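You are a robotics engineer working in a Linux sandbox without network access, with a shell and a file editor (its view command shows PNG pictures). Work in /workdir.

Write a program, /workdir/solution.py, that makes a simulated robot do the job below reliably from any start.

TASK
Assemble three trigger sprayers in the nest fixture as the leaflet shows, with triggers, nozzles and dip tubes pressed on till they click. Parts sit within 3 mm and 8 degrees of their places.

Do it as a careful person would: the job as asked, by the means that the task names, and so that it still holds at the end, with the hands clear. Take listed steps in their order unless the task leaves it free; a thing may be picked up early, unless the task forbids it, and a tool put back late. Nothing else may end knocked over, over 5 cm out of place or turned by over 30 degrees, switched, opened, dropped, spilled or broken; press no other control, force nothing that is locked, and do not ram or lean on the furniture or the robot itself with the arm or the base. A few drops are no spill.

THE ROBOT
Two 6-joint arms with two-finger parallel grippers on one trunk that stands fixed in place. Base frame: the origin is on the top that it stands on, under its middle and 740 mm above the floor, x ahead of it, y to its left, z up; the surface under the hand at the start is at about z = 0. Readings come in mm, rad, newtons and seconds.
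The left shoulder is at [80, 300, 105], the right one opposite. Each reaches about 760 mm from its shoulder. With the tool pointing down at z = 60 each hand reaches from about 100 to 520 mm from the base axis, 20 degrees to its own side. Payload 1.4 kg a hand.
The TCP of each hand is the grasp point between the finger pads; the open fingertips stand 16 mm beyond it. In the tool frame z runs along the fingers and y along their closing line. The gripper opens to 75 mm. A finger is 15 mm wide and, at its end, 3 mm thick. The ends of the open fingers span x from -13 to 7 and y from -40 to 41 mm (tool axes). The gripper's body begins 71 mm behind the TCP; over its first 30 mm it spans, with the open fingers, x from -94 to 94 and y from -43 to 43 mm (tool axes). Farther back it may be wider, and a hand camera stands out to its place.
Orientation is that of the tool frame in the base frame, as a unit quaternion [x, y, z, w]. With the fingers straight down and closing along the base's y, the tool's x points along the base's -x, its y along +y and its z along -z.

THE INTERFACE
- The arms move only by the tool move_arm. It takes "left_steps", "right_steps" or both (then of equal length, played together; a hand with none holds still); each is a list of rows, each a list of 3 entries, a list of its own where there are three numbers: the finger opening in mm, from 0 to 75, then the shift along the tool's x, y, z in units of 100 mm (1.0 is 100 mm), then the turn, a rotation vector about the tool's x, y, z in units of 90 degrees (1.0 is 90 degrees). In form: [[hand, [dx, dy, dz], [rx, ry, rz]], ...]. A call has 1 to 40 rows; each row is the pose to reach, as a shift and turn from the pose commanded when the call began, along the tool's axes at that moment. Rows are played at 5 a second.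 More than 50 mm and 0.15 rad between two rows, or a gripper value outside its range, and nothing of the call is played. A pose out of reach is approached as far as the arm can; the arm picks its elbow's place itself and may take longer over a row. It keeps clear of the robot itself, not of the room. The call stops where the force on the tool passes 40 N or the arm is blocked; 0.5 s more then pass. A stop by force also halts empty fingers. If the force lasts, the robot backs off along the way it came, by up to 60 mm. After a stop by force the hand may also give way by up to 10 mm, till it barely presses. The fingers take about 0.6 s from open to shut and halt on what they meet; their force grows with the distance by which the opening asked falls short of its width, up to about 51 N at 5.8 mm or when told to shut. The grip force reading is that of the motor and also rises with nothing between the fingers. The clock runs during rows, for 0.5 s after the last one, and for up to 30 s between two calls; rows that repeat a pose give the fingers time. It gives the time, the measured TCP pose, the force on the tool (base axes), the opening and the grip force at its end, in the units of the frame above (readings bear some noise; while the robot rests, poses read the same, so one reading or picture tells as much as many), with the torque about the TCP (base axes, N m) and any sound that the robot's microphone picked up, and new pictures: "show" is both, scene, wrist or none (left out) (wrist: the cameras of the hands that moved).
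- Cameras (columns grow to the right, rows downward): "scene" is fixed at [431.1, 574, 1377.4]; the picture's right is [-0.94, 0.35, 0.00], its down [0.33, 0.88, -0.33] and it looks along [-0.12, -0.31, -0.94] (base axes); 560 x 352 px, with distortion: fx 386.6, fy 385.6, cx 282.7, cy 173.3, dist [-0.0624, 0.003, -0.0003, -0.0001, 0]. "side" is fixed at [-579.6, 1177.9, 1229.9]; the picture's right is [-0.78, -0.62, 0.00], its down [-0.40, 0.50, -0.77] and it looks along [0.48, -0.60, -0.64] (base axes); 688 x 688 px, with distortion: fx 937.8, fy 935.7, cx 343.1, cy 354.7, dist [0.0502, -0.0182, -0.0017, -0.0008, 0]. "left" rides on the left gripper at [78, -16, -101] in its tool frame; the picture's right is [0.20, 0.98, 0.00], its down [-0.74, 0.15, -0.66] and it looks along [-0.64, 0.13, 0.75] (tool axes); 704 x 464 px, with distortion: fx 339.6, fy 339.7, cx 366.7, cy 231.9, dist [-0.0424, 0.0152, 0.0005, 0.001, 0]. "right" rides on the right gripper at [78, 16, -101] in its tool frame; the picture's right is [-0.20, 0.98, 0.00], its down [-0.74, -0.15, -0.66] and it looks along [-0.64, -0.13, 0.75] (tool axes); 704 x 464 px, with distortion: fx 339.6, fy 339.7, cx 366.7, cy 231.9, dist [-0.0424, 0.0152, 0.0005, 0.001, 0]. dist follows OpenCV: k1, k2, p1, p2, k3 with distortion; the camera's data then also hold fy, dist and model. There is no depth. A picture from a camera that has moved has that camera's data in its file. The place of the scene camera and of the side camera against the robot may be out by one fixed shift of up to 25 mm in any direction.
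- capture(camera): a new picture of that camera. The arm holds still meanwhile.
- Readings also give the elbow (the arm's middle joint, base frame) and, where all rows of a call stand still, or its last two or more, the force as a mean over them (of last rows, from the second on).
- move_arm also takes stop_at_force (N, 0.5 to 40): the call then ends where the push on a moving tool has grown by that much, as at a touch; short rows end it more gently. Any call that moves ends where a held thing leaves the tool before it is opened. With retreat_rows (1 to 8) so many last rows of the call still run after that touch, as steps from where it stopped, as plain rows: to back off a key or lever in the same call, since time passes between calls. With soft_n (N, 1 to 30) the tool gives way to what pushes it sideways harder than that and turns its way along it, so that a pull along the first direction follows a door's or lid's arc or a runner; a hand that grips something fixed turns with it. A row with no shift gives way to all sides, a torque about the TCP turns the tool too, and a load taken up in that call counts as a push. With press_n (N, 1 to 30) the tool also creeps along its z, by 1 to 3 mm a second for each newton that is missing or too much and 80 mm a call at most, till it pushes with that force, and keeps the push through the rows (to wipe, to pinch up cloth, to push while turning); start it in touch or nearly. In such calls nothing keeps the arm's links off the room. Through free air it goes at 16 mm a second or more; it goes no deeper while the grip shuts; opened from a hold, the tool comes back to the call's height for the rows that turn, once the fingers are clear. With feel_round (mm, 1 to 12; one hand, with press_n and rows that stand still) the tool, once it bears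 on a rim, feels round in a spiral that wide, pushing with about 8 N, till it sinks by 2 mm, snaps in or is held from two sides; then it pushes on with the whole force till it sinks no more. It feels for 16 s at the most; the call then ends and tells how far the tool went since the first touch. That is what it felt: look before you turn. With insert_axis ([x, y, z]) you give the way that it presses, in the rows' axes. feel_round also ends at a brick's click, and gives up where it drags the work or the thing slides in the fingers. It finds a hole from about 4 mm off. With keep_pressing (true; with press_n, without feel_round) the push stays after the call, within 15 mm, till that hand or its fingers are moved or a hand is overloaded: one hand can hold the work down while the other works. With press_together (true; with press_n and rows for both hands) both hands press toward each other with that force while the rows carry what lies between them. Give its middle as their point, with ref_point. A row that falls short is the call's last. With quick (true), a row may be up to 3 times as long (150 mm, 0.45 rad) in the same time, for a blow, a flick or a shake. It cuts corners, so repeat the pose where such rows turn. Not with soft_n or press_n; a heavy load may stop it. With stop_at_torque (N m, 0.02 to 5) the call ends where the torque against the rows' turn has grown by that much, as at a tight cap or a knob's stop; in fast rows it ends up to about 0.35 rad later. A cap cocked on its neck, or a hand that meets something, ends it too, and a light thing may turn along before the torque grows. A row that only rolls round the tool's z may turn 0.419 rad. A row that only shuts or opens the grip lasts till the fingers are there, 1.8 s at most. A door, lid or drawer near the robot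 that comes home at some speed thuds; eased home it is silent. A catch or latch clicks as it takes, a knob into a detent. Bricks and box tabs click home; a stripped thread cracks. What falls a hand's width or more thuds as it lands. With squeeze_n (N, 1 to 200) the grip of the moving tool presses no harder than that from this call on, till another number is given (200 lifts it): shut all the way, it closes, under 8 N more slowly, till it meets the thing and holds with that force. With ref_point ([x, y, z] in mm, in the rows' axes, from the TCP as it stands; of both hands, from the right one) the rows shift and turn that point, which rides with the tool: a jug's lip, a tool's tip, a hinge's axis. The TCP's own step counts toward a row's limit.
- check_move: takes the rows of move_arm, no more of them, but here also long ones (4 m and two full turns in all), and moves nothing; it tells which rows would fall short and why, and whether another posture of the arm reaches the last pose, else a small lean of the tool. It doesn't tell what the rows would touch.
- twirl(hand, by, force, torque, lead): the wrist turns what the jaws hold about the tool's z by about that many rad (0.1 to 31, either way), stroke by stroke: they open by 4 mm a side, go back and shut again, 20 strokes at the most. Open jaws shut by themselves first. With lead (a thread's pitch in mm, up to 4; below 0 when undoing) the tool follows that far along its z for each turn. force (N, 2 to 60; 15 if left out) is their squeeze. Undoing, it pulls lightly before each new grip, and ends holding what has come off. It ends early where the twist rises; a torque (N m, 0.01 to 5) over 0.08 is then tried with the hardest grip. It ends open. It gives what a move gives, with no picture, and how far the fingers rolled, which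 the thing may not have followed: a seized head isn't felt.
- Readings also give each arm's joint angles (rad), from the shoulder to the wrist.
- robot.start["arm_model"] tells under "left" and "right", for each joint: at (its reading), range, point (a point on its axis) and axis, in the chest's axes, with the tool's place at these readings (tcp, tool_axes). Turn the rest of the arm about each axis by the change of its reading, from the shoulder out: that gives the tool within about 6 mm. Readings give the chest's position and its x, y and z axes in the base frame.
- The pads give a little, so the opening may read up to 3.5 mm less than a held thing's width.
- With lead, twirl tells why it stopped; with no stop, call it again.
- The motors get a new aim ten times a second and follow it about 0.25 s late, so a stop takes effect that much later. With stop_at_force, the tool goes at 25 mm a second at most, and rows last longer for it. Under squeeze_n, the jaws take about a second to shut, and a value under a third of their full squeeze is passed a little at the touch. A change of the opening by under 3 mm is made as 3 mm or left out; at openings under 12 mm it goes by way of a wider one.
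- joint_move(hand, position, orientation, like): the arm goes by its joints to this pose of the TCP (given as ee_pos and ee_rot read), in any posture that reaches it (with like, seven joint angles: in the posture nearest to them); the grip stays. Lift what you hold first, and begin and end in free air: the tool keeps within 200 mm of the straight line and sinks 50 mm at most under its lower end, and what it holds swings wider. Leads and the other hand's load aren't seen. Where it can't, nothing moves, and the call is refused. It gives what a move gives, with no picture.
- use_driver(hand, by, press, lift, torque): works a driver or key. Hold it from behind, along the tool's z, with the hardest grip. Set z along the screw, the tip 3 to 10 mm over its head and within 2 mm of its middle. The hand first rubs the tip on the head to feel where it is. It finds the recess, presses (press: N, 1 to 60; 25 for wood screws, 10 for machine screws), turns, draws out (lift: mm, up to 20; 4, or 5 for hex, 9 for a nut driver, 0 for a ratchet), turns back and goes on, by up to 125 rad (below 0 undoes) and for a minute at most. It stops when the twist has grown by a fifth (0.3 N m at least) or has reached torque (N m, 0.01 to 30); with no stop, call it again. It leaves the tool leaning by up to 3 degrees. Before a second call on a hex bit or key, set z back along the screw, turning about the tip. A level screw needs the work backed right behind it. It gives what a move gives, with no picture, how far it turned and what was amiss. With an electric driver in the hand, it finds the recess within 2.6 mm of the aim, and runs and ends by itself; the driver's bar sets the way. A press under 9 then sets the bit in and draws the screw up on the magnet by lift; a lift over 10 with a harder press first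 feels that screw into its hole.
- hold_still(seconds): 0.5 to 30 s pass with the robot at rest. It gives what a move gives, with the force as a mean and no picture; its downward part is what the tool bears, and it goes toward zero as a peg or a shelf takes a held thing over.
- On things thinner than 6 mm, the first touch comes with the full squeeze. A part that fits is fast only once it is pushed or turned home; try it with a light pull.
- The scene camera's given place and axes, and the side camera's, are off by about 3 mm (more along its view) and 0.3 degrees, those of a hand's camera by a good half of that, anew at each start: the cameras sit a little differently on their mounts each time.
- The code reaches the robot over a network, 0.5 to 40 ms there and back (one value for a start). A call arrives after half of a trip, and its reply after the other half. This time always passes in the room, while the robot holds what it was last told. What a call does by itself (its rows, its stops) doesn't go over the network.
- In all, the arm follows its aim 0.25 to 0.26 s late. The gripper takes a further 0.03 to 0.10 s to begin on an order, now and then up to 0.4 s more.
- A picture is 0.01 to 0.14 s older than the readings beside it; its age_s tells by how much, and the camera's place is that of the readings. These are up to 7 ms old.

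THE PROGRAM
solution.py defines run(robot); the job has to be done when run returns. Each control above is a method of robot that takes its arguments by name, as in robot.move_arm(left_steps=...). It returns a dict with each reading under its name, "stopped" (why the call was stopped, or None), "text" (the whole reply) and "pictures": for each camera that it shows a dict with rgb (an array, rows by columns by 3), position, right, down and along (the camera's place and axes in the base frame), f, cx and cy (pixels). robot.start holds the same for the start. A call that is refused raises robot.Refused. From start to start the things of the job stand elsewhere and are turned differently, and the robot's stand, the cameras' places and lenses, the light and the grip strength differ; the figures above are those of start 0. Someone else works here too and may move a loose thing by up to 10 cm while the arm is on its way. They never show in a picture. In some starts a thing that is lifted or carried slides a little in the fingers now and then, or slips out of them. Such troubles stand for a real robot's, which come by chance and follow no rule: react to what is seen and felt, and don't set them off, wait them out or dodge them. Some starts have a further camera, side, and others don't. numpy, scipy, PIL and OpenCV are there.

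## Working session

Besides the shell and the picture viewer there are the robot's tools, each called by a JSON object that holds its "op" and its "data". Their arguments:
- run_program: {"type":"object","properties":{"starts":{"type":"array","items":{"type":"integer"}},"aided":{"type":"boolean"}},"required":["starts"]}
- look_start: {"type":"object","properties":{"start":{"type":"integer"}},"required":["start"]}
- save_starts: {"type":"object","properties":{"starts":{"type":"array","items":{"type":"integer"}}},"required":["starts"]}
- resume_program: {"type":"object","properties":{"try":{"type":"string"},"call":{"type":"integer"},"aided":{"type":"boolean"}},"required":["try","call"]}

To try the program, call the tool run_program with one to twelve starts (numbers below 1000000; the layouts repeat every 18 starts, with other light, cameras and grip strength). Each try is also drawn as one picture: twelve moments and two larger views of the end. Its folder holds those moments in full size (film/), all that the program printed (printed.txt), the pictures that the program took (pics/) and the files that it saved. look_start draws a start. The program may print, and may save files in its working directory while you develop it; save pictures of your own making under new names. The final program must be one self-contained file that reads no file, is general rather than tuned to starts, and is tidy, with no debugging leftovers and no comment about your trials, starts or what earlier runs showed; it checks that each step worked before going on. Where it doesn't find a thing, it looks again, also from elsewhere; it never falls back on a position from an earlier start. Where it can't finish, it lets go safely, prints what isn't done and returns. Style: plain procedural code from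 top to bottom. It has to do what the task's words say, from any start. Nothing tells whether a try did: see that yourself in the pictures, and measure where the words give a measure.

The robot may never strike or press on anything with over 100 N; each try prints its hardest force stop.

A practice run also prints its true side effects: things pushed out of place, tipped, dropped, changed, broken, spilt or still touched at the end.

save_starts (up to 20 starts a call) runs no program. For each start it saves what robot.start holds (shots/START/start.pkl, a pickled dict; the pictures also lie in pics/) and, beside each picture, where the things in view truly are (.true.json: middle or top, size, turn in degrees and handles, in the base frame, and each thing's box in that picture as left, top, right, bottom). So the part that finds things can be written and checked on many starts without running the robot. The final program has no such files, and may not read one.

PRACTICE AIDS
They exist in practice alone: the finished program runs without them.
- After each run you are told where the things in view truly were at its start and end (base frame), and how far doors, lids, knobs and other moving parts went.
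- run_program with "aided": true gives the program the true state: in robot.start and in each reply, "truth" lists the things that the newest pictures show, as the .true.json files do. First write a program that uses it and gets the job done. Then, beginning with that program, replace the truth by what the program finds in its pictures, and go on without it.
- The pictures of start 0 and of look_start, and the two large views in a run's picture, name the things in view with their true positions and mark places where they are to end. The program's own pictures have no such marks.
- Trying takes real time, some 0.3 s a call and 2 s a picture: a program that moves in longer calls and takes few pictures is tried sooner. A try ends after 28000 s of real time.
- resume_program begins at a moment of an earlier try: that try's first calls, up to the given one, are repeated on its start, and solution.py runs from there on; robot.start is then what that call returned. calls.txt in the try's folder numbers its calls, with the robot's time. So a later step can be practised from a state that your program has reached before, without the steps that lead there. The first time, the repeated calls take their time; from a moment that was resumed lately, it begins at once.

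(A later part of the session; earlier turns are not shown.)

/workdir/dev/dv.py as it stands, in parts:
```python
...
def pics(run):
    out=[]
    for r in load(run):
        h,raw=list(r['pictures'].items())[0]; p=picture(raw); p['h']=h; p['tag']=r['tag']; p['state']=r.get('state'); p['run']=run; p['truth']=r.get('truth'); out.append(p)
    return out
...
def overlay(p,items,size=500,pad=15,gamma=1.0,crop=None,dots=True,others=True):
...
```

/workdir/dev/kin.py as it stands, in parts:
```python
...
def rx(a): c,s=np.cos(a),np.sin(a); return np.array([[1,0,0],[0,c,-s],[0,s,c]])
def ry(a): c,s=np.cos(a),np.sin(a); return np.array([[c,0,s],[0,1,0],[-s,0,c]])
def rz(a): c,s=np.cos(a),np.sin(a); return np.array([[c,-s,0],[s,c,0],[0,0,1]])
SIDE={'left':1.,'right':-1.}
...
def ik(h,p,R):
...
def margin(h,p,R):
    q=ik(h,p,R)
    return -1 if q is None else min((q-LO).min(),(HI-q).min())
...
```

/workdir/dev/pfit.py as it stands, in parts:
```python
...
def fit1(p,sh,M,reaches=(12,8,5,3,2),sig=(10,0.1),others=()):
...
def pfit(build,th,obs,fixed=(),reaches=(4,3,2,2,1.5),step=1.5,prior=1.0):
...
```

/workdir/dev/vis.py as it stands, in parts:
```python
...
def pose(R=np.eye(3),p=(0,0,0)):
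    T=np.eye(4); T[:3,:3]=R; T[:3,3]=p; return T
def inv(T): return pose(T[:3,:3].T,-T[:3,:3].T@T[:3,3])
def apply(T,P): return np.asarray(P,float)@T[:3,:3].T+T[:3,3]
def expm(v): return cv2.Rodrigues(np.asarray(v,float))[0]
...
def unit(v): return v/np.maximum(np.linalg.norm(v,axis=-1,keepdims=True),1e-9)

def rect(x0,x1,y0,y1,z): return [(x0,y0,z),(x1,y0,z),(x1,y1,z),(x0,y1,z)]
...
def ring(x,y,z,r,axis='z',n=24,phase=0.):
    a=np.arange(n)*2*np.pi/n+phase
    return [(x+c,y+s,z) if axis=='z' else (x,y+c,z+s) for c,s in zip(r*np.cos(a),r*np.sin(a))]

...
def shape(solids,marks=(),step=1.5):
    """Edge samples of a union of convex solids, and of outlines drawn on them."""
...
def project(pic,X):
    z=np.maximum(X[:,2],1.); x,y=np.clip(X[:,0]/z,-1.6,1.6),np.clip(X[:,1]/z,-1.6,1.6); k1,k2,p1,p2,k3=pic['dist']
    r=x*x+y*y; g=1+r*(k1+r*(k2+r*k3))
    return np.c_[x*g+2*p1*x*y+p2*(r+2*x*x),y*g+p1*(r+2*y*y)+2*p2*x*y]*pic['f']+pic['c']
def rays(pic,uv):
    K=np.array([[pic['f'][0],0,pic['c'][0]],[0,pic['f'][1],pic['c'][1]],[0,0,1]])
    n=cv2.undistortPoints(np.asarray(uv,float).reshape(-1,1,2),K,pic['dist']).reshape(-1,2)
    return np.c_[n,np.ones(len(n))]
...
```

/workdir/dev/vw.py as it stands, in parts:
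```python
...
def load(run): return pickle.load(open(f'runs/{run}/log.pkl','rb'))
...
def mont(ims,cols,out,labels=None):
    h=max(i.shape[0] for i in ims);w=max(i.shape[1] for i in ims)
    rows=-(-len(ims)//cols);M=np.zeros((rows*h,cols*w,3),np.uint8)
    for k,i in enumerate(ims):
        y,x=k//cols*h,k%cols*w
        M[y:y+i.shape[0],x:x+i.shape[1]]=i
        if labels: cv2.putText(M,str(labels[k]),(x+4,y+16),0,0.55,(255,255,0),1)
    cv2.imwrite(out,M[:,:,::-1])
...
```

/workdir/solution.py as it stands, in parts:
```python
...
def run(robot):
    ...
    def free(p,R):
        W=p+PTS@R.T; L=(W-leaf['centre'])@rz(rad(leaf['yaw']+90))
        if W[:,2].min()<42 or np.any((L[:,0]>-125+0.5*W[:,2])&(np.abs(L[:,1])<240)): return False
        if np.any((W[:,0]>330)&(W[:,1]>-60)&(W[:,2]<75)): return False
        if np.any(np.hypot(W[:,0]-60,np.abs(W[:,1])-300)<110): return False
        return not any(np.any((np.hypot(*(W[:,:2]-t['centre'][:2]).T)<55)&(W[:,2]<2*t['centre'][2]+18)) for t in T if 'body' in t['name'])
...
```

{"op": "run_program", "data": {"starts": [8,9,16], "aided": true}}

```text
start 8: the program ran to its end; ended at 11 s after 8 calls; force stops 0; side effects: none; picture: runs/008_start8/film.png
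truly, at the start (base frame, mm): sprayer body middle [153.0, 113.0, 15.0], turned -154.0 degrees; pump piston middle [445.0, -137.0, 10.0], turned 95.0 degrees; sprayer body middle [310.0, 178.0, 32.0], turned 4.0 degrees; pump piston middle [234.0, 59.0, 10.0], turned 164.0 degrees; sprayer body middle [224.0, 182.0, 35.0], turned -115.0 degrees; pump piston middle [293.0, 15.0, 10.0], turned 90.0 degrees; blue trigger middle [233.0, -30.0, 7.0], turned 60.0 degrees; blue nozzle middle [36.0, -88.0, 8.0], turned -179.0 degrees; dip tube middle [235.0, 384.0, 20.0], turned -90.0 degrees; blue trigger middle [208.0, 108.0, 7.0], turned 125.0 degrees; blue nozzle middle [404.0, -114.0, 8.0], turned -156.0 degrees; dip tube middle [235.0, 336.0, 20.0], turned -90.0 degrees; blue trigger middle [304.0, -163.0, 15.0], turned -147.0 degrees; blue nozzle middle [281.0, 89.0, 8.0], turned 72.0 degrees; dip tube middle [235.0, 288.0, 20.0], turned -90.0 degrees; leaflet middle [585.0, 158.0, 133.0], turned -85.0 degrees
truly, at the end (base frame, mm): sprayer body middle [153.0, 113.0, 15.0], turned -154.0 degrees; pump piston middle [445.0, -137.0, 10.0], turned 95.0 degrees; sprayer body middle [310.0, 178.0, 32.0], turned 4.0 degrees; pump piston middle [234.0, 59.0, 10.0], turned 164.0 degrees; sprayer body middle [224.0, 182.0, 35.0], turned -115.0 degrees; pump piston middle [293.0, 15.0, 10.0], turned 90.0 degrees; blue trigger middle [233.0, -30.0, 7.0], turned 60.0 degrees; blue nozzle middle [36.0, -88.0, 8.0], turned -179.0 degrees; dip tube middle [235.0, 384.0, 20.0], turned -90.0 degrees; blue trigger middle [208.0, 108.0, 7.0], turned 125.0 degrees; blue nozzle middle [404.0, -114.0, 8.0], turned -156.0 degrees; dip tube middle [235.0, 336.0, 20.0], turned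 -90.0 degrees; blue trigger middle [304.0, -163.0, 15.0], turned -147.0 degrees; blue nozzle middle [281.0, 89.0, 8.0], turned 72.0 degrees; dip tube middle [235.0, 288.0, 20.0], turned -90.0 degrees; leaflet middle [585.0, 158.0, 133.0], turned -85.0 degrees

start 9: the program ran to its end; ended at 11 s after 8 calls; force stops 0; side effects: none; picture: runs/008_start9/film.png
truly, at the start (base frame, mm): sprayer body middle [299.0, 554.0, 35.0], turned 2.0 degrees; pump piston middle [361.0, -269.0, 10.0], turned 33.0 degrees; sprayer body middle [220.0, 507.0, 32.0], turned 2.0 degrees; pump piston middle [451.0, -26.0, 10.0], turned 174.0 degrees; sprayer body middle [299.0, 175.0, 35.0], turned 112.0 degrees; pump piston middle [472.0, -103.0, 10.0], turned 174.0 degrees; blue trigger middle [261.0, -250.0, 8.0], turned 157.0 degrees; blue nozzle middle [374.0, -143.0, 16.0], turned -153.0 degrees; dip tube middle [285.0, 434.0, 20.0], turned -90.0 degrees; blue trigger middle [155.0, 120.0, 7.0], turned 101.0 degrees; blue nozzle middle [281.0, 80.0, 8.0], turned -120.0 degrees; dip tube middle [285.0, 386.0, 20.0], turned -90.0 degrees; blue trigger middle [514.0, -267.0, 7.0], turned -32.0 degrees; blue nozzle middle [435.0, -108.0, 9.0], turned 76.0 degrees; dip tube middle [285.0, 338.0, 20.0], turned -90.0 degrees; leaflet middle [620.0, 123.0, 133.0], turned -83.0 degrees
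truly, at the end (base frame, mm): sprayer body middle [299.0, 554.0, 35.0], turned 2.0 degrees; pump piston middle [361.0, -269.0, 10.0], turned 33.0 degrees; sprayer body middle [220.0, 507.0, 32.0], turned 2.0 degrees; pump piston middle [451.0, -26.0, 10.0], turned 174.0 degrees; sprayer body middle [299.0, 175.0, 35.0], turned 112.0 degrees; pump piston middle [472.0, -103.0, 10.0], turned 174.0 degrees; blue trigger middle [261.0, -250.0, 8.0], turned 157.0 degrees; blue nozzle middle [374.0, -143.0, 16.0], turned -153.0 degrees; dip tube middle [285.0, 434.0, 20.0], turned -90.0 degrees; blue trigger middle [155.0, 120.0, 7.0], turned 101.0 degrees; blue nozzle middle [281.0, 80.0, 8.0], turned -120.0 degrees; dip tube middle [285.0, 386.0, 20.0], turned -90.0 degrees; blue trigger middle [514.0, -267.0, 7.0], turned -32.0 degrees; blue nozzle middle [435.0, -108.0, 9.0], turned 76.0 degrees; dip tube middle [285.0, 338.0, 20.0], turned -90.0 degrees

start 16: the program ran to its end; ended at 11 s after 8 calls; force stops 0; side effects: none; picture: runs/008_start16/film.png
truly, at the start (base frame, mm): sprayer body middle [593.0, 563.0, 35.0], turned 168.0 degrees; pump piston middle [346.0, 247.0, 10.0], turned 63.0 degrees; sprayer body middle [140.0, 479.0, 35.0], turned 20.0 degrees; sprayer body middle [280.0, 184.0, 35.0], turned -21.0 degrees; pump piston middle [157.0, -38.0, 10.0], turned 161.0 degrees; blue trigger middle [299.0, -209.0, 6.0], turned 68.0 degrees; blue nozzle middle [180.0, -2.0, 8.0], turned 31.0 degrees; dip tube middle [285.0, 484.0, 20.0], turned -90.0 degrees; blue trigger middle [384.0, -287.0, 7.0], turned -61.0 degrees; blue nozzle middle [500.0, -71.0, 8.0], turned 176.0 degrees; dip tube middle [285.0, 436.0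, 20.0], turned -90.0 degrees; blue trigger middle [101.0, -159.0, 7.0], turned -2.0 degrees; blue nozzle middle [309.0, 76.0, 8.0], turned -62.0 degrees; dip tube middle [285.0, 388.0, 20.0], turned -90.0 degrees; leaflet middle [608.0, 265.0, 133.0], turned -90.0 degrees
truly, at the end (base frame, mm): sprayer body middle [593.0, 563.0, 35.0], turned 168.0 degrees; pump piston middle [346.0, 247.0, 10.0], turned 63.0 degrees; sprayer body middle [140.0, 479.0, 35.0], turned 20.0 degrees; sprayer body middle [280.0, 184.0, 35.0], turned -21.0 degrees; pump piston middle [157.0, -38.0, 10.0], turned 161.0 degrees; blue trigger middle [299.0, -209.0, 6.0], turned 68.0 degrees; blue nozzle middle [180.0, -2.0, 8.0], turned 31.0 degrees; dip tube middle [285.0, 484.0, 20.0], turned -90.0 degrees; blue trigger middle [384.0, -287.0, 7.0], turned -61.0 degrees; blue nozzle middle [500.0, -71.0, 8.0], turned 176.0 degrees; dip tube middle [285.0, 436.0, 20.0], turned -90.0 degrees; blue trigger middle [101.0, -159.0, 7.0], turned -2.0 degrees; blue nozzle middle [309.0, 76.0, 8.0], turned -62.0 degrees; dip tube middle [285.0, 388.0, 20.0], turned -90.0 degrees; leaflet middle [608.0, 265.0, 133.0], turned -90.0 degrees
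```

```bash
cd /workdir; cat > dev/t.py <<'E'
from dv import *
ims=[];lab=[]
for run in('008_start8','008_start9','008_start16'):
    P=pics(run); print(run,len(P))
    for i,p in enumerate(P):
        t=p['tag']
        if isinstance(t,dict) and t['tilt']>60 and 'tube' not in t['name']:
            X=apply(inv(p['T']),[t['centre']]); uv=project(p,X)[0]; r=int(340/X[0,2]*(max(t['size'])*0.55+14))
            ims.append(cv2.resize(cv2.getRectSubPix(p['rgb'],(2*r,2*r),tuple(uv))[::-1,::-1],(300,300),interpolation=cv2.INTER_CUBIC)); lab.append(run[-2:]+':%d'%i)
mont([((i/255.)**0.7*255).astype(np.uint8) for i in ims],5,'view/a.png',lab)
E
python3 dev/t.py
```

```text
008_start8 2
008_start9 2
008_start16 2Traceback (most recent call last):
  File "/workdir/dev/t.py", line 10, in <module>
    mont([((i/255.)**0.7*255).astype(np.uint8) for i in ims],5,'view/a.png',lab)
    ~~~~^^^^^^^^^^^^^^^^^^^^^^^^^^^^^^^^^^^^^^^^^^^^^^^^^^^^^^^^^^^^^^^^^^^^^^^^
  File "/workdir/dev/vw.py", line 5, in mont
    h=max(i.shape[0] for i in ims);w=max(i.shape[1] for i in ims)
ValueError: max() iterable argument is empty
```

View /workdir/view/a.png

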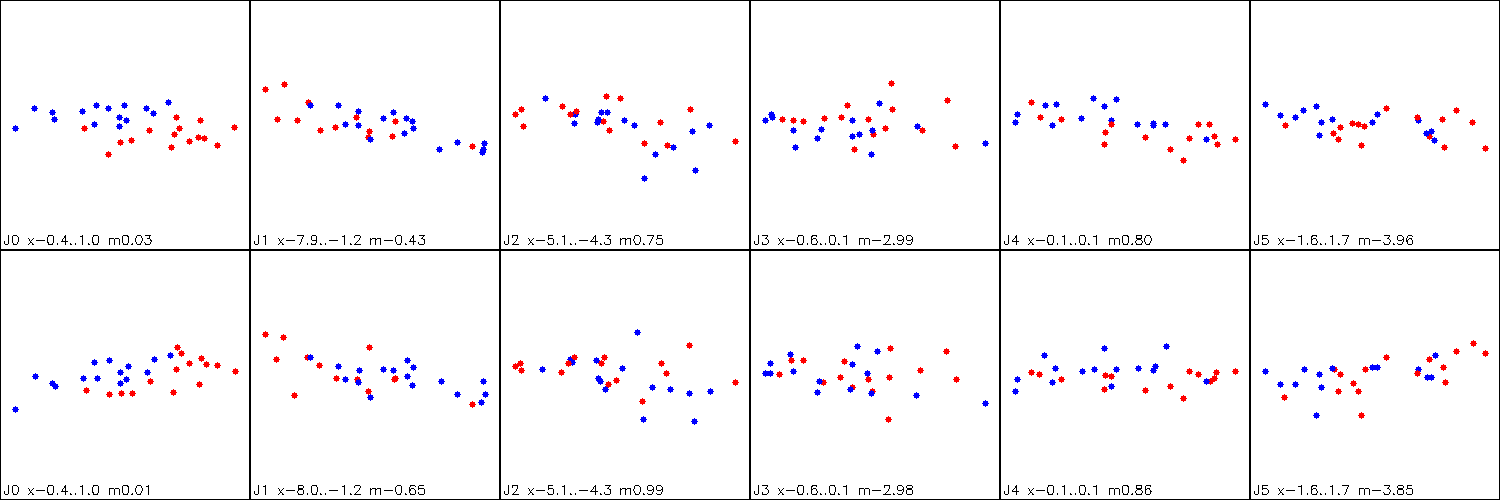

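```bash
cd /workdir && rm view/a.png; cat > dev/mock.py <<'E'
import sys,pickle,json,glob,runpy,os; sys.path.insert(0,'/workdir/dev')
from kin import *
def truth(s):
    T={}
    for f in glob.glob(f'/workdir/shots/{s%18}/pics/*.true.json'):
        for t in json.load(open(f))['things']: T[(t['name'],tuple(t['centre']))]=t
    return list(T.values())
class Mock:
    class Refused(Exception): pass
    def __init__(s,n):
        s.start=pickle.load(open(f'/workdir/shots/{n}/start.pkl','rb')); s.start['truth']=truth(n); s.st=dict(s.start); s.n=0; s.pics=0
        s.T={h:(np.array(s.start[h+'_ee_pos']),Rot.from_quat(s.start[h+'_ee_rot']).as_matrix()) for h in SIDE}
    def move_arm(s,**kw):
        s.n+=1
        for h in SIDE:
            rows=kw.get(h+'_steps')
            if not rows: continue
            assert len(rows)<=40
            p0,R0=s.T[h]; pp,RR=p0,R0
            for w,d,r in rows:
                p=p0+R0@np.array(d)*100; R=R0@Rot.from_rotvec(np.array(r)*np.pi/2).as_matrix()
                assert np.linalg.norm(p-pp)<50 and Rot.from_matrix(RR.T@R).magnitude()<0.15 and margin(h,p,R)>0,(p,ik(h,p,R))
                pp,RR=p,R
            s.T[h]=p,R; s.st[h+'_ee_pos']=p.tolist(); s.st[h+'_ee_rot']=Rot.from_matrix(R).as_quat().tolist(); s.st[h+'_width']=w; s.st[h+'_joint angles']=np.insert(ik(h,p,R),2,0).tolist()
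        return dict(s.st)
    def hold_still(s,**k): return dict(s.st)
    def capture(s,camera): s.pics+=1; return dict(pictures={camera:s.start['pictures'][camera]})
if __name__=='__main__':
    os.chdir('/tmp')
    for n in sys.argv[1:]:
        m=Mock(int(n)); runpy.run_path('/workdir/solution.py')['run'](m); print(n,'calls',m.n,'pics',m.pics)
E
sed -i 's/-300)<110)/-300)<75)/' solution.py; python3 dev/mock.py 8 9 16
```

```text
8 calls 58 pics 26
9 calls 45 pics 27
16 calls 47 pics 25
```

{"op": "run_program", "data": {"starts": [8,9,16], "aided": true}}

```text
start 8: the program ran to its end; ended at 154 s after 84 calls; force stops 0; side effects: none; picture: runs/009_start8/film.png
truly, at the start (base frame, mm): sprayer body middle [153.0, 113.0, 15.0], turned -154.0 degrees; pump piston middle [445.0, -137.0, 10.0], turned 95.0 degrees; sprayer body middle [310.0, 178.0, 32.0], turned 4.0 degrees; pump piston middle [234.0, 59.0, 10.0], turned 164.0 degrees; sprayer body middle [224.0, 182.0, 35.0], turned -115.0 degrees; pump piston middle [293.0, 15.0, 10.0], turned 90.0 degrees; blue trigger middle [233.0, -30.0, 7.0], turned 60.0 degrees; blue nozzle middle [36.0, -88.0, 8.0], turned -179.0 degrees; dip tube middle [235.0, 384.0, 20.0], turned -90.0 degrees; blue trigger middle [208.0, 108.0, 7.0], turned 125.0 degrees; blue nozzle middle [404.0, -114.0, 8.0], turned -156.0 degrees; dip tube middle [235.0, 336.0, 20.0], turned -90.0 degrees; blue trigger middle [304.0, -163.0, 15.0], turned -147.0 degrees; blue nozzle middle [281.0, 89.0, 8.0], turned 72.0 degrees; dip tube middle [235.0, 288.0, 20.0], turned -90.0 degrees; leaflet middle [585.0, 158.0, 133.0], turned -85.0 degrees
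truly, at the end (base frame, mm): sprayer body middle [108.0, 155.0, 15.0], turned -177.0 degrees; pump piston middle [445.0, -137.0, 10.0], turned 95.0 degrees; sprayer body middle [310.0, 178.0, 32.0], turned 4.0 degrees; pump piston middle [234.0, 59.0, 10.0], turned 164.0 degrees; sprayer body middle [224.0, 182.0, 35.0], turned -115.0 degrees; pump piston middle [293.0, 15.0, 10.0], turned 90.0 degrees; blue trigger middle [233.0, -30.0, 7.0], turned 60.0 degrees; blue nozzle middle [36.0, -88.0, 8.0], turned -179.0 degrees; dip tube middle [235.0, 384.0, 20.0], turned -90.0 degrees; blue trigger middle [208.0, 108.0, 7.0], turned 125.0 degrees; blue nozzle middle [404.0, -114.0, 8.0], turned -156.0 degrees; dip tube middle [235.0, 336.0, 20.0], turned -90.0 degrees; blue trigger middle [304.0, -163.0, 15.0], turned -147.0 degrees; blue nozzle middle [281.0, 89.0, 8.0], turned 72.0 degrees; dip tube middle [235.0, 288.0, 20.0], turned -90.0 degrees; leaflet middle [585.0, 158.0, 133.0], turned -85.0 degrees

start 9: the program ran to its end; ended at 139 s after 72 calls; force stops 0; side effects: none; picture: runs/009_start9/film.png
truly, at the start (base frame, mm): sprayer body middle [299.0, 554.0, 35.0], turned 2.0 degrees; pump piston middle [361.0, -269.0, 10.0], turned 33.0 degrees; sprayer body middle [220.0, 507.0, 32.0], turned 2.0 degrees; pump piston middle [451.0, -26.0, 10.0], turned 174.0 degrees; sprayer body middle [299.0, 175.0, 35.0], turned 112.0 degrees; pump piston middle [472.0, -103.0, 10.0], turned 174.0 degrees; blue trigger middle [261.0, -250.0, 8.0], turned 157.0 degrees; blue nozzle middle [374.0, -143.0, 16.0], turned -153.0 degrees; dip tube middle [285.0, 434.0, 20.0], turned -90.0 degrees; blue trigger middle [155.0,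 120.0, 7.0], turned 101.0 degrees; blue nozzle middle [281.0, 80.0, 8.0], turned -120.0 degrees; dip tube middle [285.0, 386.0, 20.0], turned -90.0 degrees; blue trigger middle [514.0, -267.0, 7.0], turned -32.0 degrees; blue nozzle middle [435.0, -108.0, 9.0], turned 76.0 degrees; dip tube middle [285.0, 338.0, 20.0], turned -90.0 degrees; leaflet middle [620.0, 123.0, 133.0], turned -83.0 degrees
truly, at the end (base frame, mm): sprayer body middle [299.0, 554.0, 35.0], turned 2.0 degrees; pump piston middle [361.0, -269.0, 10.0], turned 33.0 degrees; sprayer body middle [220.0, 507.0, 32.0], turned 2.0 degrees; pump piston middle [451.0, -26.0, 10.0], turned 174.0 degrees; sprayer body middle [299.0, 175.0, 35.0], turned 112.0 degrees; pump piston middle [472.0, -103.0, 10.0], turned 174.0 degrees; blue trigger middle [261.0, -250.0, 8.0], turned 157.0 degrees; blue nozzle middle [374.0, -143.0, 16.0], turned -153.0 degrees; dip tube middle [285.0, 434.0, 20.0], turned -90.0 degrees; blue trigger middle [155.0, 120.0, 7.0], turned 101.0 degrees; blue nozzle middle [281.0, 80.0, 8.0], turned -120.0 degrees; dip tube middle [285.0, 386.0, 20.0], turned -90.0 degrees; blue trigger middle [514.0, -267.0, 7.0], turned -32.0 degrees; blue nozzle middle [478.0, -175.0, 9.0], turned 82.0 degrees; dip tube middle [285.0, 338.0, 20.0], turned -90.0 degrees

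start 16: the program ran to its end; ended at 137 s after 72 calls; force stops 0; side effects: none; picture: runs/009_start16/film.png
truly, at the start (base frame, mm): sprayer body middle [593.0, 563.0, 35.0], turned 168.0 degrees; pump piston middle [346.0, 247.0, 10.0], turned 63.0 degrees; sprayer body middle [140.0, 479.0, 35.0], turned 20.0 degrees; sprayer body middle [280.0, 184.0, 35.0], turned -21.0 degrees; pump piston middle [157.0, -38.0, 10.0], turned 161.0 degrees; blue trigger middle [299.0, -209.0, 6.0], turned 68.0 degrees; blue nozzle middle [180.0, -2.0, 8.0], turned 31.0 degrees; dip tube middle [285.0, 484.0, 20.0], turned -90.0 degrees; blue trigger middle [384.0, -287.0, 7.0], turned -61.0 degrees; blue nozzle middle [500.0, -71.0, 8.0], turned 176.0 degrees; dip tube middle [285.0, 436.0, 20.0], turned -90.0 degrees; blue trigger middle [101.0, -159.0, 7.0], turned -2.0 degrees; blue nozzle middle [309.0, 76.0, 8.0], turned -62.0 degrees; dip tube middle [285.0, 388.0, 20.0], turned -90.0 degrees; leaflet middle [608.0, 265.0, 133.0], turned -90.0 degrees
truly, at the end (base frame, mm): sprayer body middle [593.0, 563.0, 35.0], turned 168.0 degrees; pump piston middle [346.0, 247.0, 10.0], turned 63.0 degrees; sprayer body middle [140.0, 479.0, 35.0], turned 20.0 degrees; sprayer body middle [280.0, 184.0, 35.0], turned -21.0 degrees; pump piston middle [157.0, -38.0, 10.0], turned 161.0 degrees; blue trigger middle [299.0, -209.0, 6.0], turned 68.0 degrees; blue nozzle middle [180.0, -2.0, 8.0], turned 31.0 degrees; dip tube middle [285.0, 484.0, 20.0], turned -90.0 degrees; blue trigger middle [384.0, -287.0, 7.0], turned -61.0 degrees; blue nozzle middle [500.0, -71.0, 8.0], turned 176.0 degrees; dip tube middle [285.0, 436.0, 20.0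], turned -90.0 degrees; blue trigger middle [101.0, -159.0, 7.0], turned -2.0 degrees; blue nozzle middle [309.0, 76.0, 8.0], turned -62.0 degrees; dip tube middle [285.0, 388.0, 20.0], turned -90.0 degrees; leaflet middle [608.0, 265.0, 133.0], turned -90.0 degrees
```

```bash
cd /workdir; sed -i 's/008_/009_/g' dev/t.py; python3 dev/t.py
```

```text
009_start8 26
009_start9 27
009_start16 25
```

View /workdir/view/a.png

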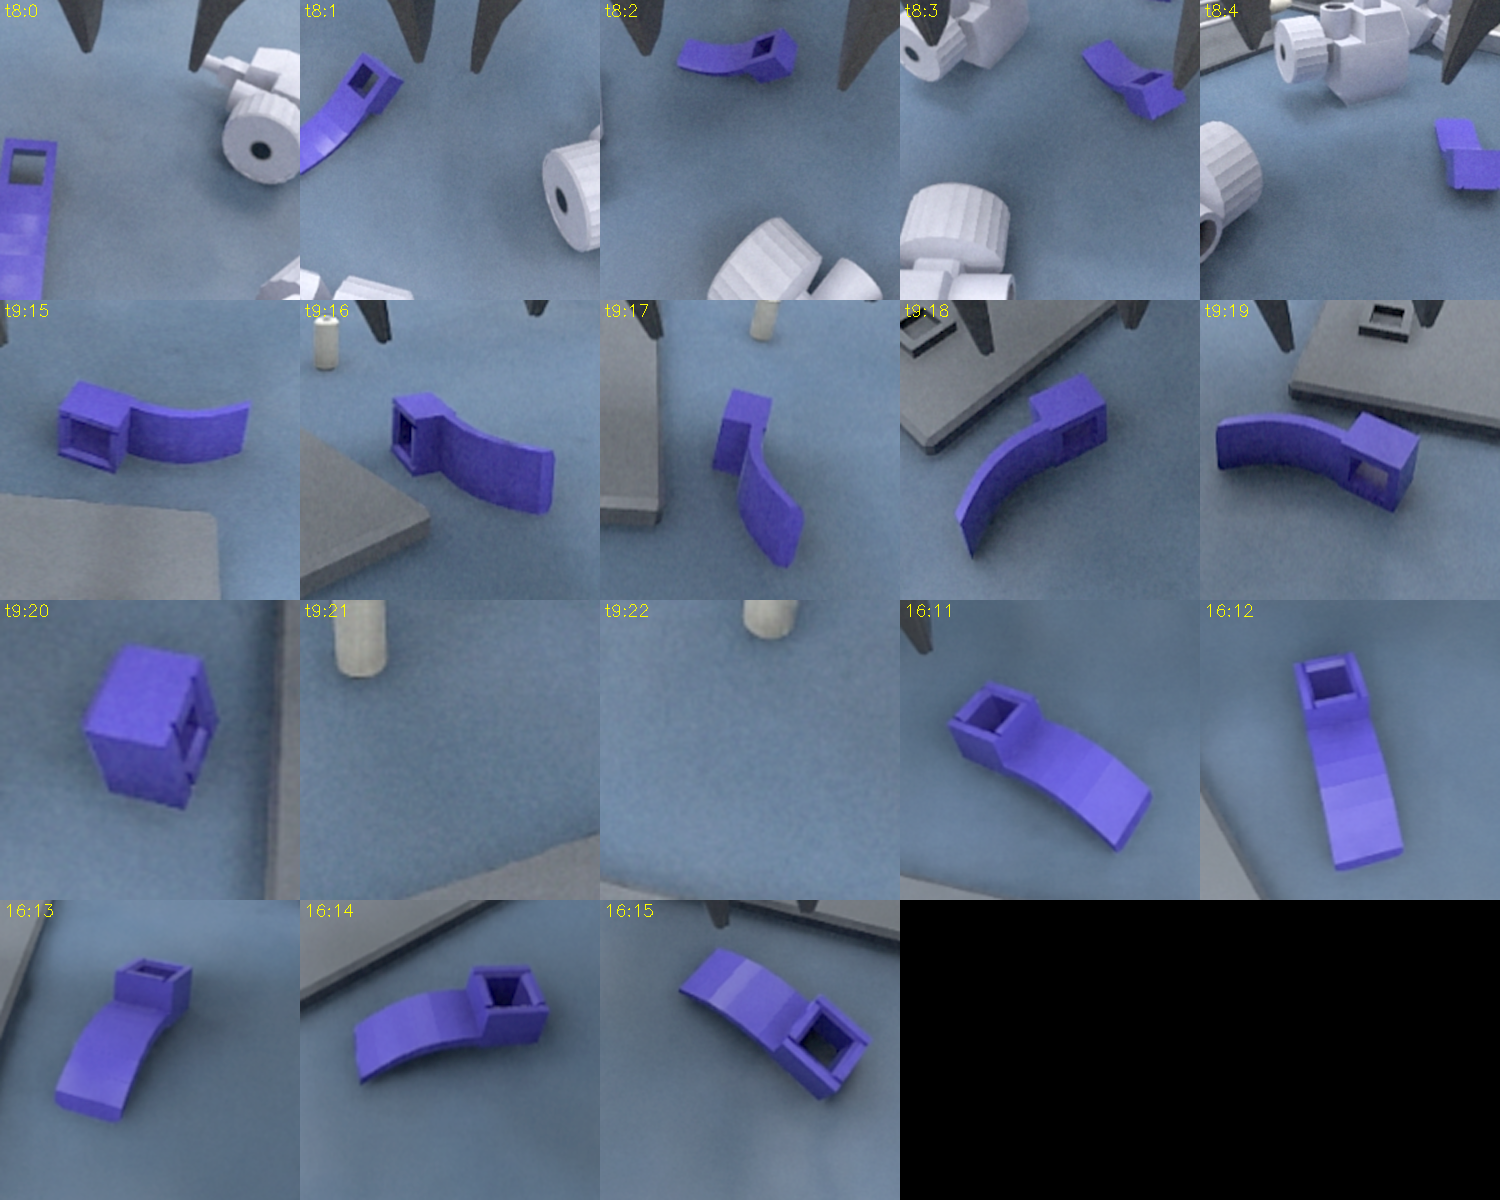

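```bash
cd /workdir && cat > dev/mparts.py <<'E'
from pfit import *
def body(w,L,cz,cx,cy,h,sx0,tx0,tx1,tw,th,px,pw,ph,pch,pcw,sr,sh,sr2,H,dr,bx,br,bh,bi,nw,nz0,nz1,c0,c1,cr,cc,hr):
    S=[rect(-L+cx,L-cx,-w+cy,w-cy,0)+box(-L,L,-w,w,cz,h),
       rect(sx0,L,-w,w,h)+rect(tx0,tx1,-tw,tw,th),
       box(px-pw,px+pw,-pw,pw,th,ph)+rect(px-pcw,px+pcw,-pcw,pcw,pch),
       ring(px,0,pch,sr)+ring(px,0,sh,sr)+ring(px,0,H,sr2),
       ring(bx,0,h,br)+ring(bx,0,bh,br),
       box(c1,-L,-nw,nw,nz0,nz1),
       ring(c0,0,cc,cr,'x')+ring(c1,0,cc,cr,'x')]
    return S,[(ring(px,0,H,dr,n=8),(0,0,1)),(ring(bx,0,bh,bi),(0,0,1)),(ring(c0,0,cc,hr,'x'),(-1,0,0))]
def trigger(w,l,h,hw,bw,t1,t2,t3,t4,u0,u1,u2,u3,u4,xt,xu):
    xs=np.linspace(-l,xt,5); xv=np.linspace(-l,xu,5); t=[h,t1,t2,t3,t4]; u=[u0,u1,u2,u3,u4]
    S=[box(-l,l,-w,w,0,h)]+[[(x[j],y,z[j]) for j in(i,i+1) for y in(-bw,bw) for x,z in((xs,t),(xv,u))] for i in range(4)]
    return S,[(rect(-hw,hw,-hw,hw,h),(0,0,1))]
def nozzle(w,h,tw,H,r):
    return [box(-w,w,-w,w,0,h)+rect(-tw,tw,-tw,tw,H)],[(ring(0,0,H,r),(0,0,1))]
def piston(r,r0,z0,z1,r1,H,d):
    return [ring(0,0,0,r0)+ring(0,0,z0,r)+ring(0,0,z1,r)+ring(0,0,H,r1)],[(ring(0,0,H,d,n=12),(0,0,1))]
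def tube(r,L,hr,h0,h1,hc,hr2,sr,s1,sr2):
    X=lambda x,r:ring(x,0,0,r,'x')
    return [X(-L,r)+X(h0,r),X(h0,hr2)+X(h0+hc,hr)+X(h1,hr),X(h1,sr)+X(s1,sr)+X(0,sr2)],[]
TH=dict(body=dict(w=14,L=21,cz=3,cx=2,cy=2,h=30,sx0=-7,tx0=-6,tx1=15,tw=10,th=44,px=3,pw=4.5,ph=55,pch=57,pcw=3.5,sr=3.2,sh=67,sr2=2,H=70,dr=1,bx=-14,br=7,bh=46,bi=5.3,nw=6,nz0=24,nz1=36,c0=-42,c1=-26,cr=15.3,cc=30,hr=3.6),
 trigger=dict(w=8.3,l=8.3,h=12,hw=4.8,bw=7.5,t1=12.8,t2=15.5,t3=20,t4=26,u0=9.5,u1=10.3,u2=13,u3=17.3,u4=23,xt=-37.7,xu=-37.7),
 nozzle=dict(w=8.5,h=13,tw=7,H=16,r=2.8),piston=dict(r=4.8,r0=3.5,z0=1.5,z1=19,r1=4,H=20,d=2),
 tube=dict(r=2.3,L=109,hr=6,h0=-24,h1=-8,hc=1,hr2=5,sr=3.2,s1=-2,sr2=2))
BUILD=dict(body=body,trigger=trigger,nozzle=nozzle,piston=piston,tube=tube)
MID=dict(body=[-10.5,0,35],trigger=[-14.7,0,13],nozzle=[0,0,8],piston=[0,0,10],tube=[-54.5,0,0])
def kind(t): return t['name'].split()[-1]
def poses(t):
    k=kind(t); a=np.radians(t['tilt']); Y=rz(np.radians(t['yaw']+90))
    if k=='tube': Rs=[np.eye(3)]
    elif t['tilt']==90: Rs=[rz(j*np.pi/2)@Y@rx(s*a) for s in(1,-1) for j in range(4)]
    elif t['tilt']>90: Rs=[Y@ry(a),rz(np.pi)@Y@ry(a)]
    else: Rs=[Y@ry(-a)]
    return [pose(R,t['centre']-R@MID[k]) for R in Rs]
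def colour(p,k):
    a=cv2.GaussianBlur(p['rgb'],(0,0),1).astype(float); r,g,b=a.transpose(2,0,1)
    if k in('trigger','nozzle'): return (b>1.6*g+10)
    return (r>0.8*b)&(r>115)
def silhouette(p,sh,M):
    m=np.zeros(p['rgb'].shape[:2],np.uint8)
    for s in sh['solids']: cv2.fillConvexPoly(m,cv2.convexHull((project(p,apply(M,s))*16).round().astype(np.int32)),1,8,4)
    return m
def collect(k,th,P,maxd=210):
    sh=shape(*BUILD[k](**th),step=1.); obs=[]
    for p in P:
        for t in p['truth']:
            if kind(t)!=k or (k=='nozzle' and t['tilt']): continue
            c=[]
            for T in poses(t):
                M=inv(p['T'])@T; X=apply(M,sh['V']); uv=project(p,X)
                if X[:,2].min()<40 or np.linalg.norm(X.mean(0))>maxd or uv.min()<-10 or uv[:,0].max()>714 or uv[:,1].max()>230: continue
                m=silhouette(p,sh,M); x,y,w,h=cv2.boundingRect(m)
                if w<8 or h<8: continue
                pad=lambda a:np.pad(a.astype(np.float32),70)
                A=pad(colour(p,k))[y+5:y+h+135,x+5:x+w+135]; B=pad(m)[y+62:y+h+78,x+62:x+w+78]
                _,v,_,l=cv2.minMaxLoc(cv2.matchTemplate(A,B,cv2.TM_CCOEFF_NORMED))
                if v<0.6: continue
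                u0=uv.mean(0); r=unit(rays(p,[u0,u0+np.array(l)-57])); M=pose(expm(np.cross(r[0],r[1])))@M
                c+=[fit1(p,sh,M,re,(4,.06)) for re in((6,4,3,2),(3,3,2,2))]
            if c:
                M,q,m=max(c,key=lambda c:c[1]); obs.append([p,M,(),q])
    return obs
def allpics(): return sum([pics(r) for r in('004_start0','009_start8','009_start9','009_start16')],[])
if __name__=='__main__':
    P=allpics(); ims=[]; out={}
    FIX=dict(body=['H'],trigger=['xt'],nozzle=['H'],piston=['H'],tube=['L'])
    for k in sys.argv[1:]:
        th=TH[k]
        for it in range(2):
            obs=collect(k,th,P); q=np.array([o[3] for o in obs]); obs=[o for o in obs if o[3]>0.8*np.percentile(q,80)]
            print(k,len(q),len(obs),end=' '); th=pfit(BUILD[k],th,obs,fixed=FIX[k],step=1.,reaches=(5,4,3,2,2,1.5))
        sh=shape(*BUILD[k](**th),step=1.); pickle.dump(th,open(f'dev/th_{k}.pkl','wb'))
        obs.sort(key=lambda o:np.linalg.norm(o[1][:3,3])); obs=obs[:max(8,len(obs)*2//3)]
        obs.sort(key=lambda o:np.arctan2(*inv(o[1])[:2,3]))
        n=8 if k=='body' else 4
        ims+=[overlay(o[0],[(sh,o[0]['T']@o[1])],400,6,.7) for o in obs[::len(obs)//n][:n]]
    mont(ims,4,'view/a.png')
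E
time python3 dev/mparts.py body trigger
```

```text
body 25 18 inl 0.60 med 0.282 w=13.88, L=19.25, cz=4.46?, cx=2.60, cy=1.58, h=31.31, sx0=-7.40, tx0=-6.82, tx1=14.98, tw=11.39, th=44.97, px=1.78, pw=4.93, ph=56.33, pch=57.76, pcw=3.47, sr=3.56, sh=66.58, sr2=0.82, dr=0.87, bx=-14.89, br=6.11, bh=47.14, bi=6.07, nw=6.39, nz0=23.99?, nz1=34.50?, c0=-42.21, c1=-26.91, cr=15.39, cc=28.03, hr=1.87
body 26 17 inl 0.65 med 0.255 w=13.34, L=18.75, cz=6.93, cx=4.08, cy=2.51, h=32.40, sx0=-7.15, tx0=-6.62, tx1=14.61, tw=11.17, th=45.67, px=1.69, pw=4.81, ph=56.71, pch=58.13, pcw=3.41, sr=3.48, sh=66.57, sr2=0.86, dr=0.88, bx=-14.57, br=6.00, bh=47.82, bi=5.96, nw=6.14, nz0=23.97?, nz1=35.13?, c0=-41.15, c1=-26.29, cr=15.00, cc=29.28, hr=1.25
trigger 36 19 inl 0.65 med 0.127 w=8.43, l=8.42, h=12.43, hw=5.28, bw=8.41, t1=11.79, t2=13.87, t3=18.00, t4=25.92, u0=8.54, u1=8.89, u2=10.72, u3=15.02, u4=22.00, xu=-37.79
trigger 36 30 inl 0.64 med 0.123 w=8.36, l=8.35, h=12.31, hw=5.23, bw=8.35, t1=11.53, t2=13.56, t3=17.67, t4=25.18, u0=8.36, u1=8.66, u2=10.41, u3=14.57, u4=21.51, xu=-37.52
real	0m9.455s
user	0m9.077s
sys	0m0.715s
```

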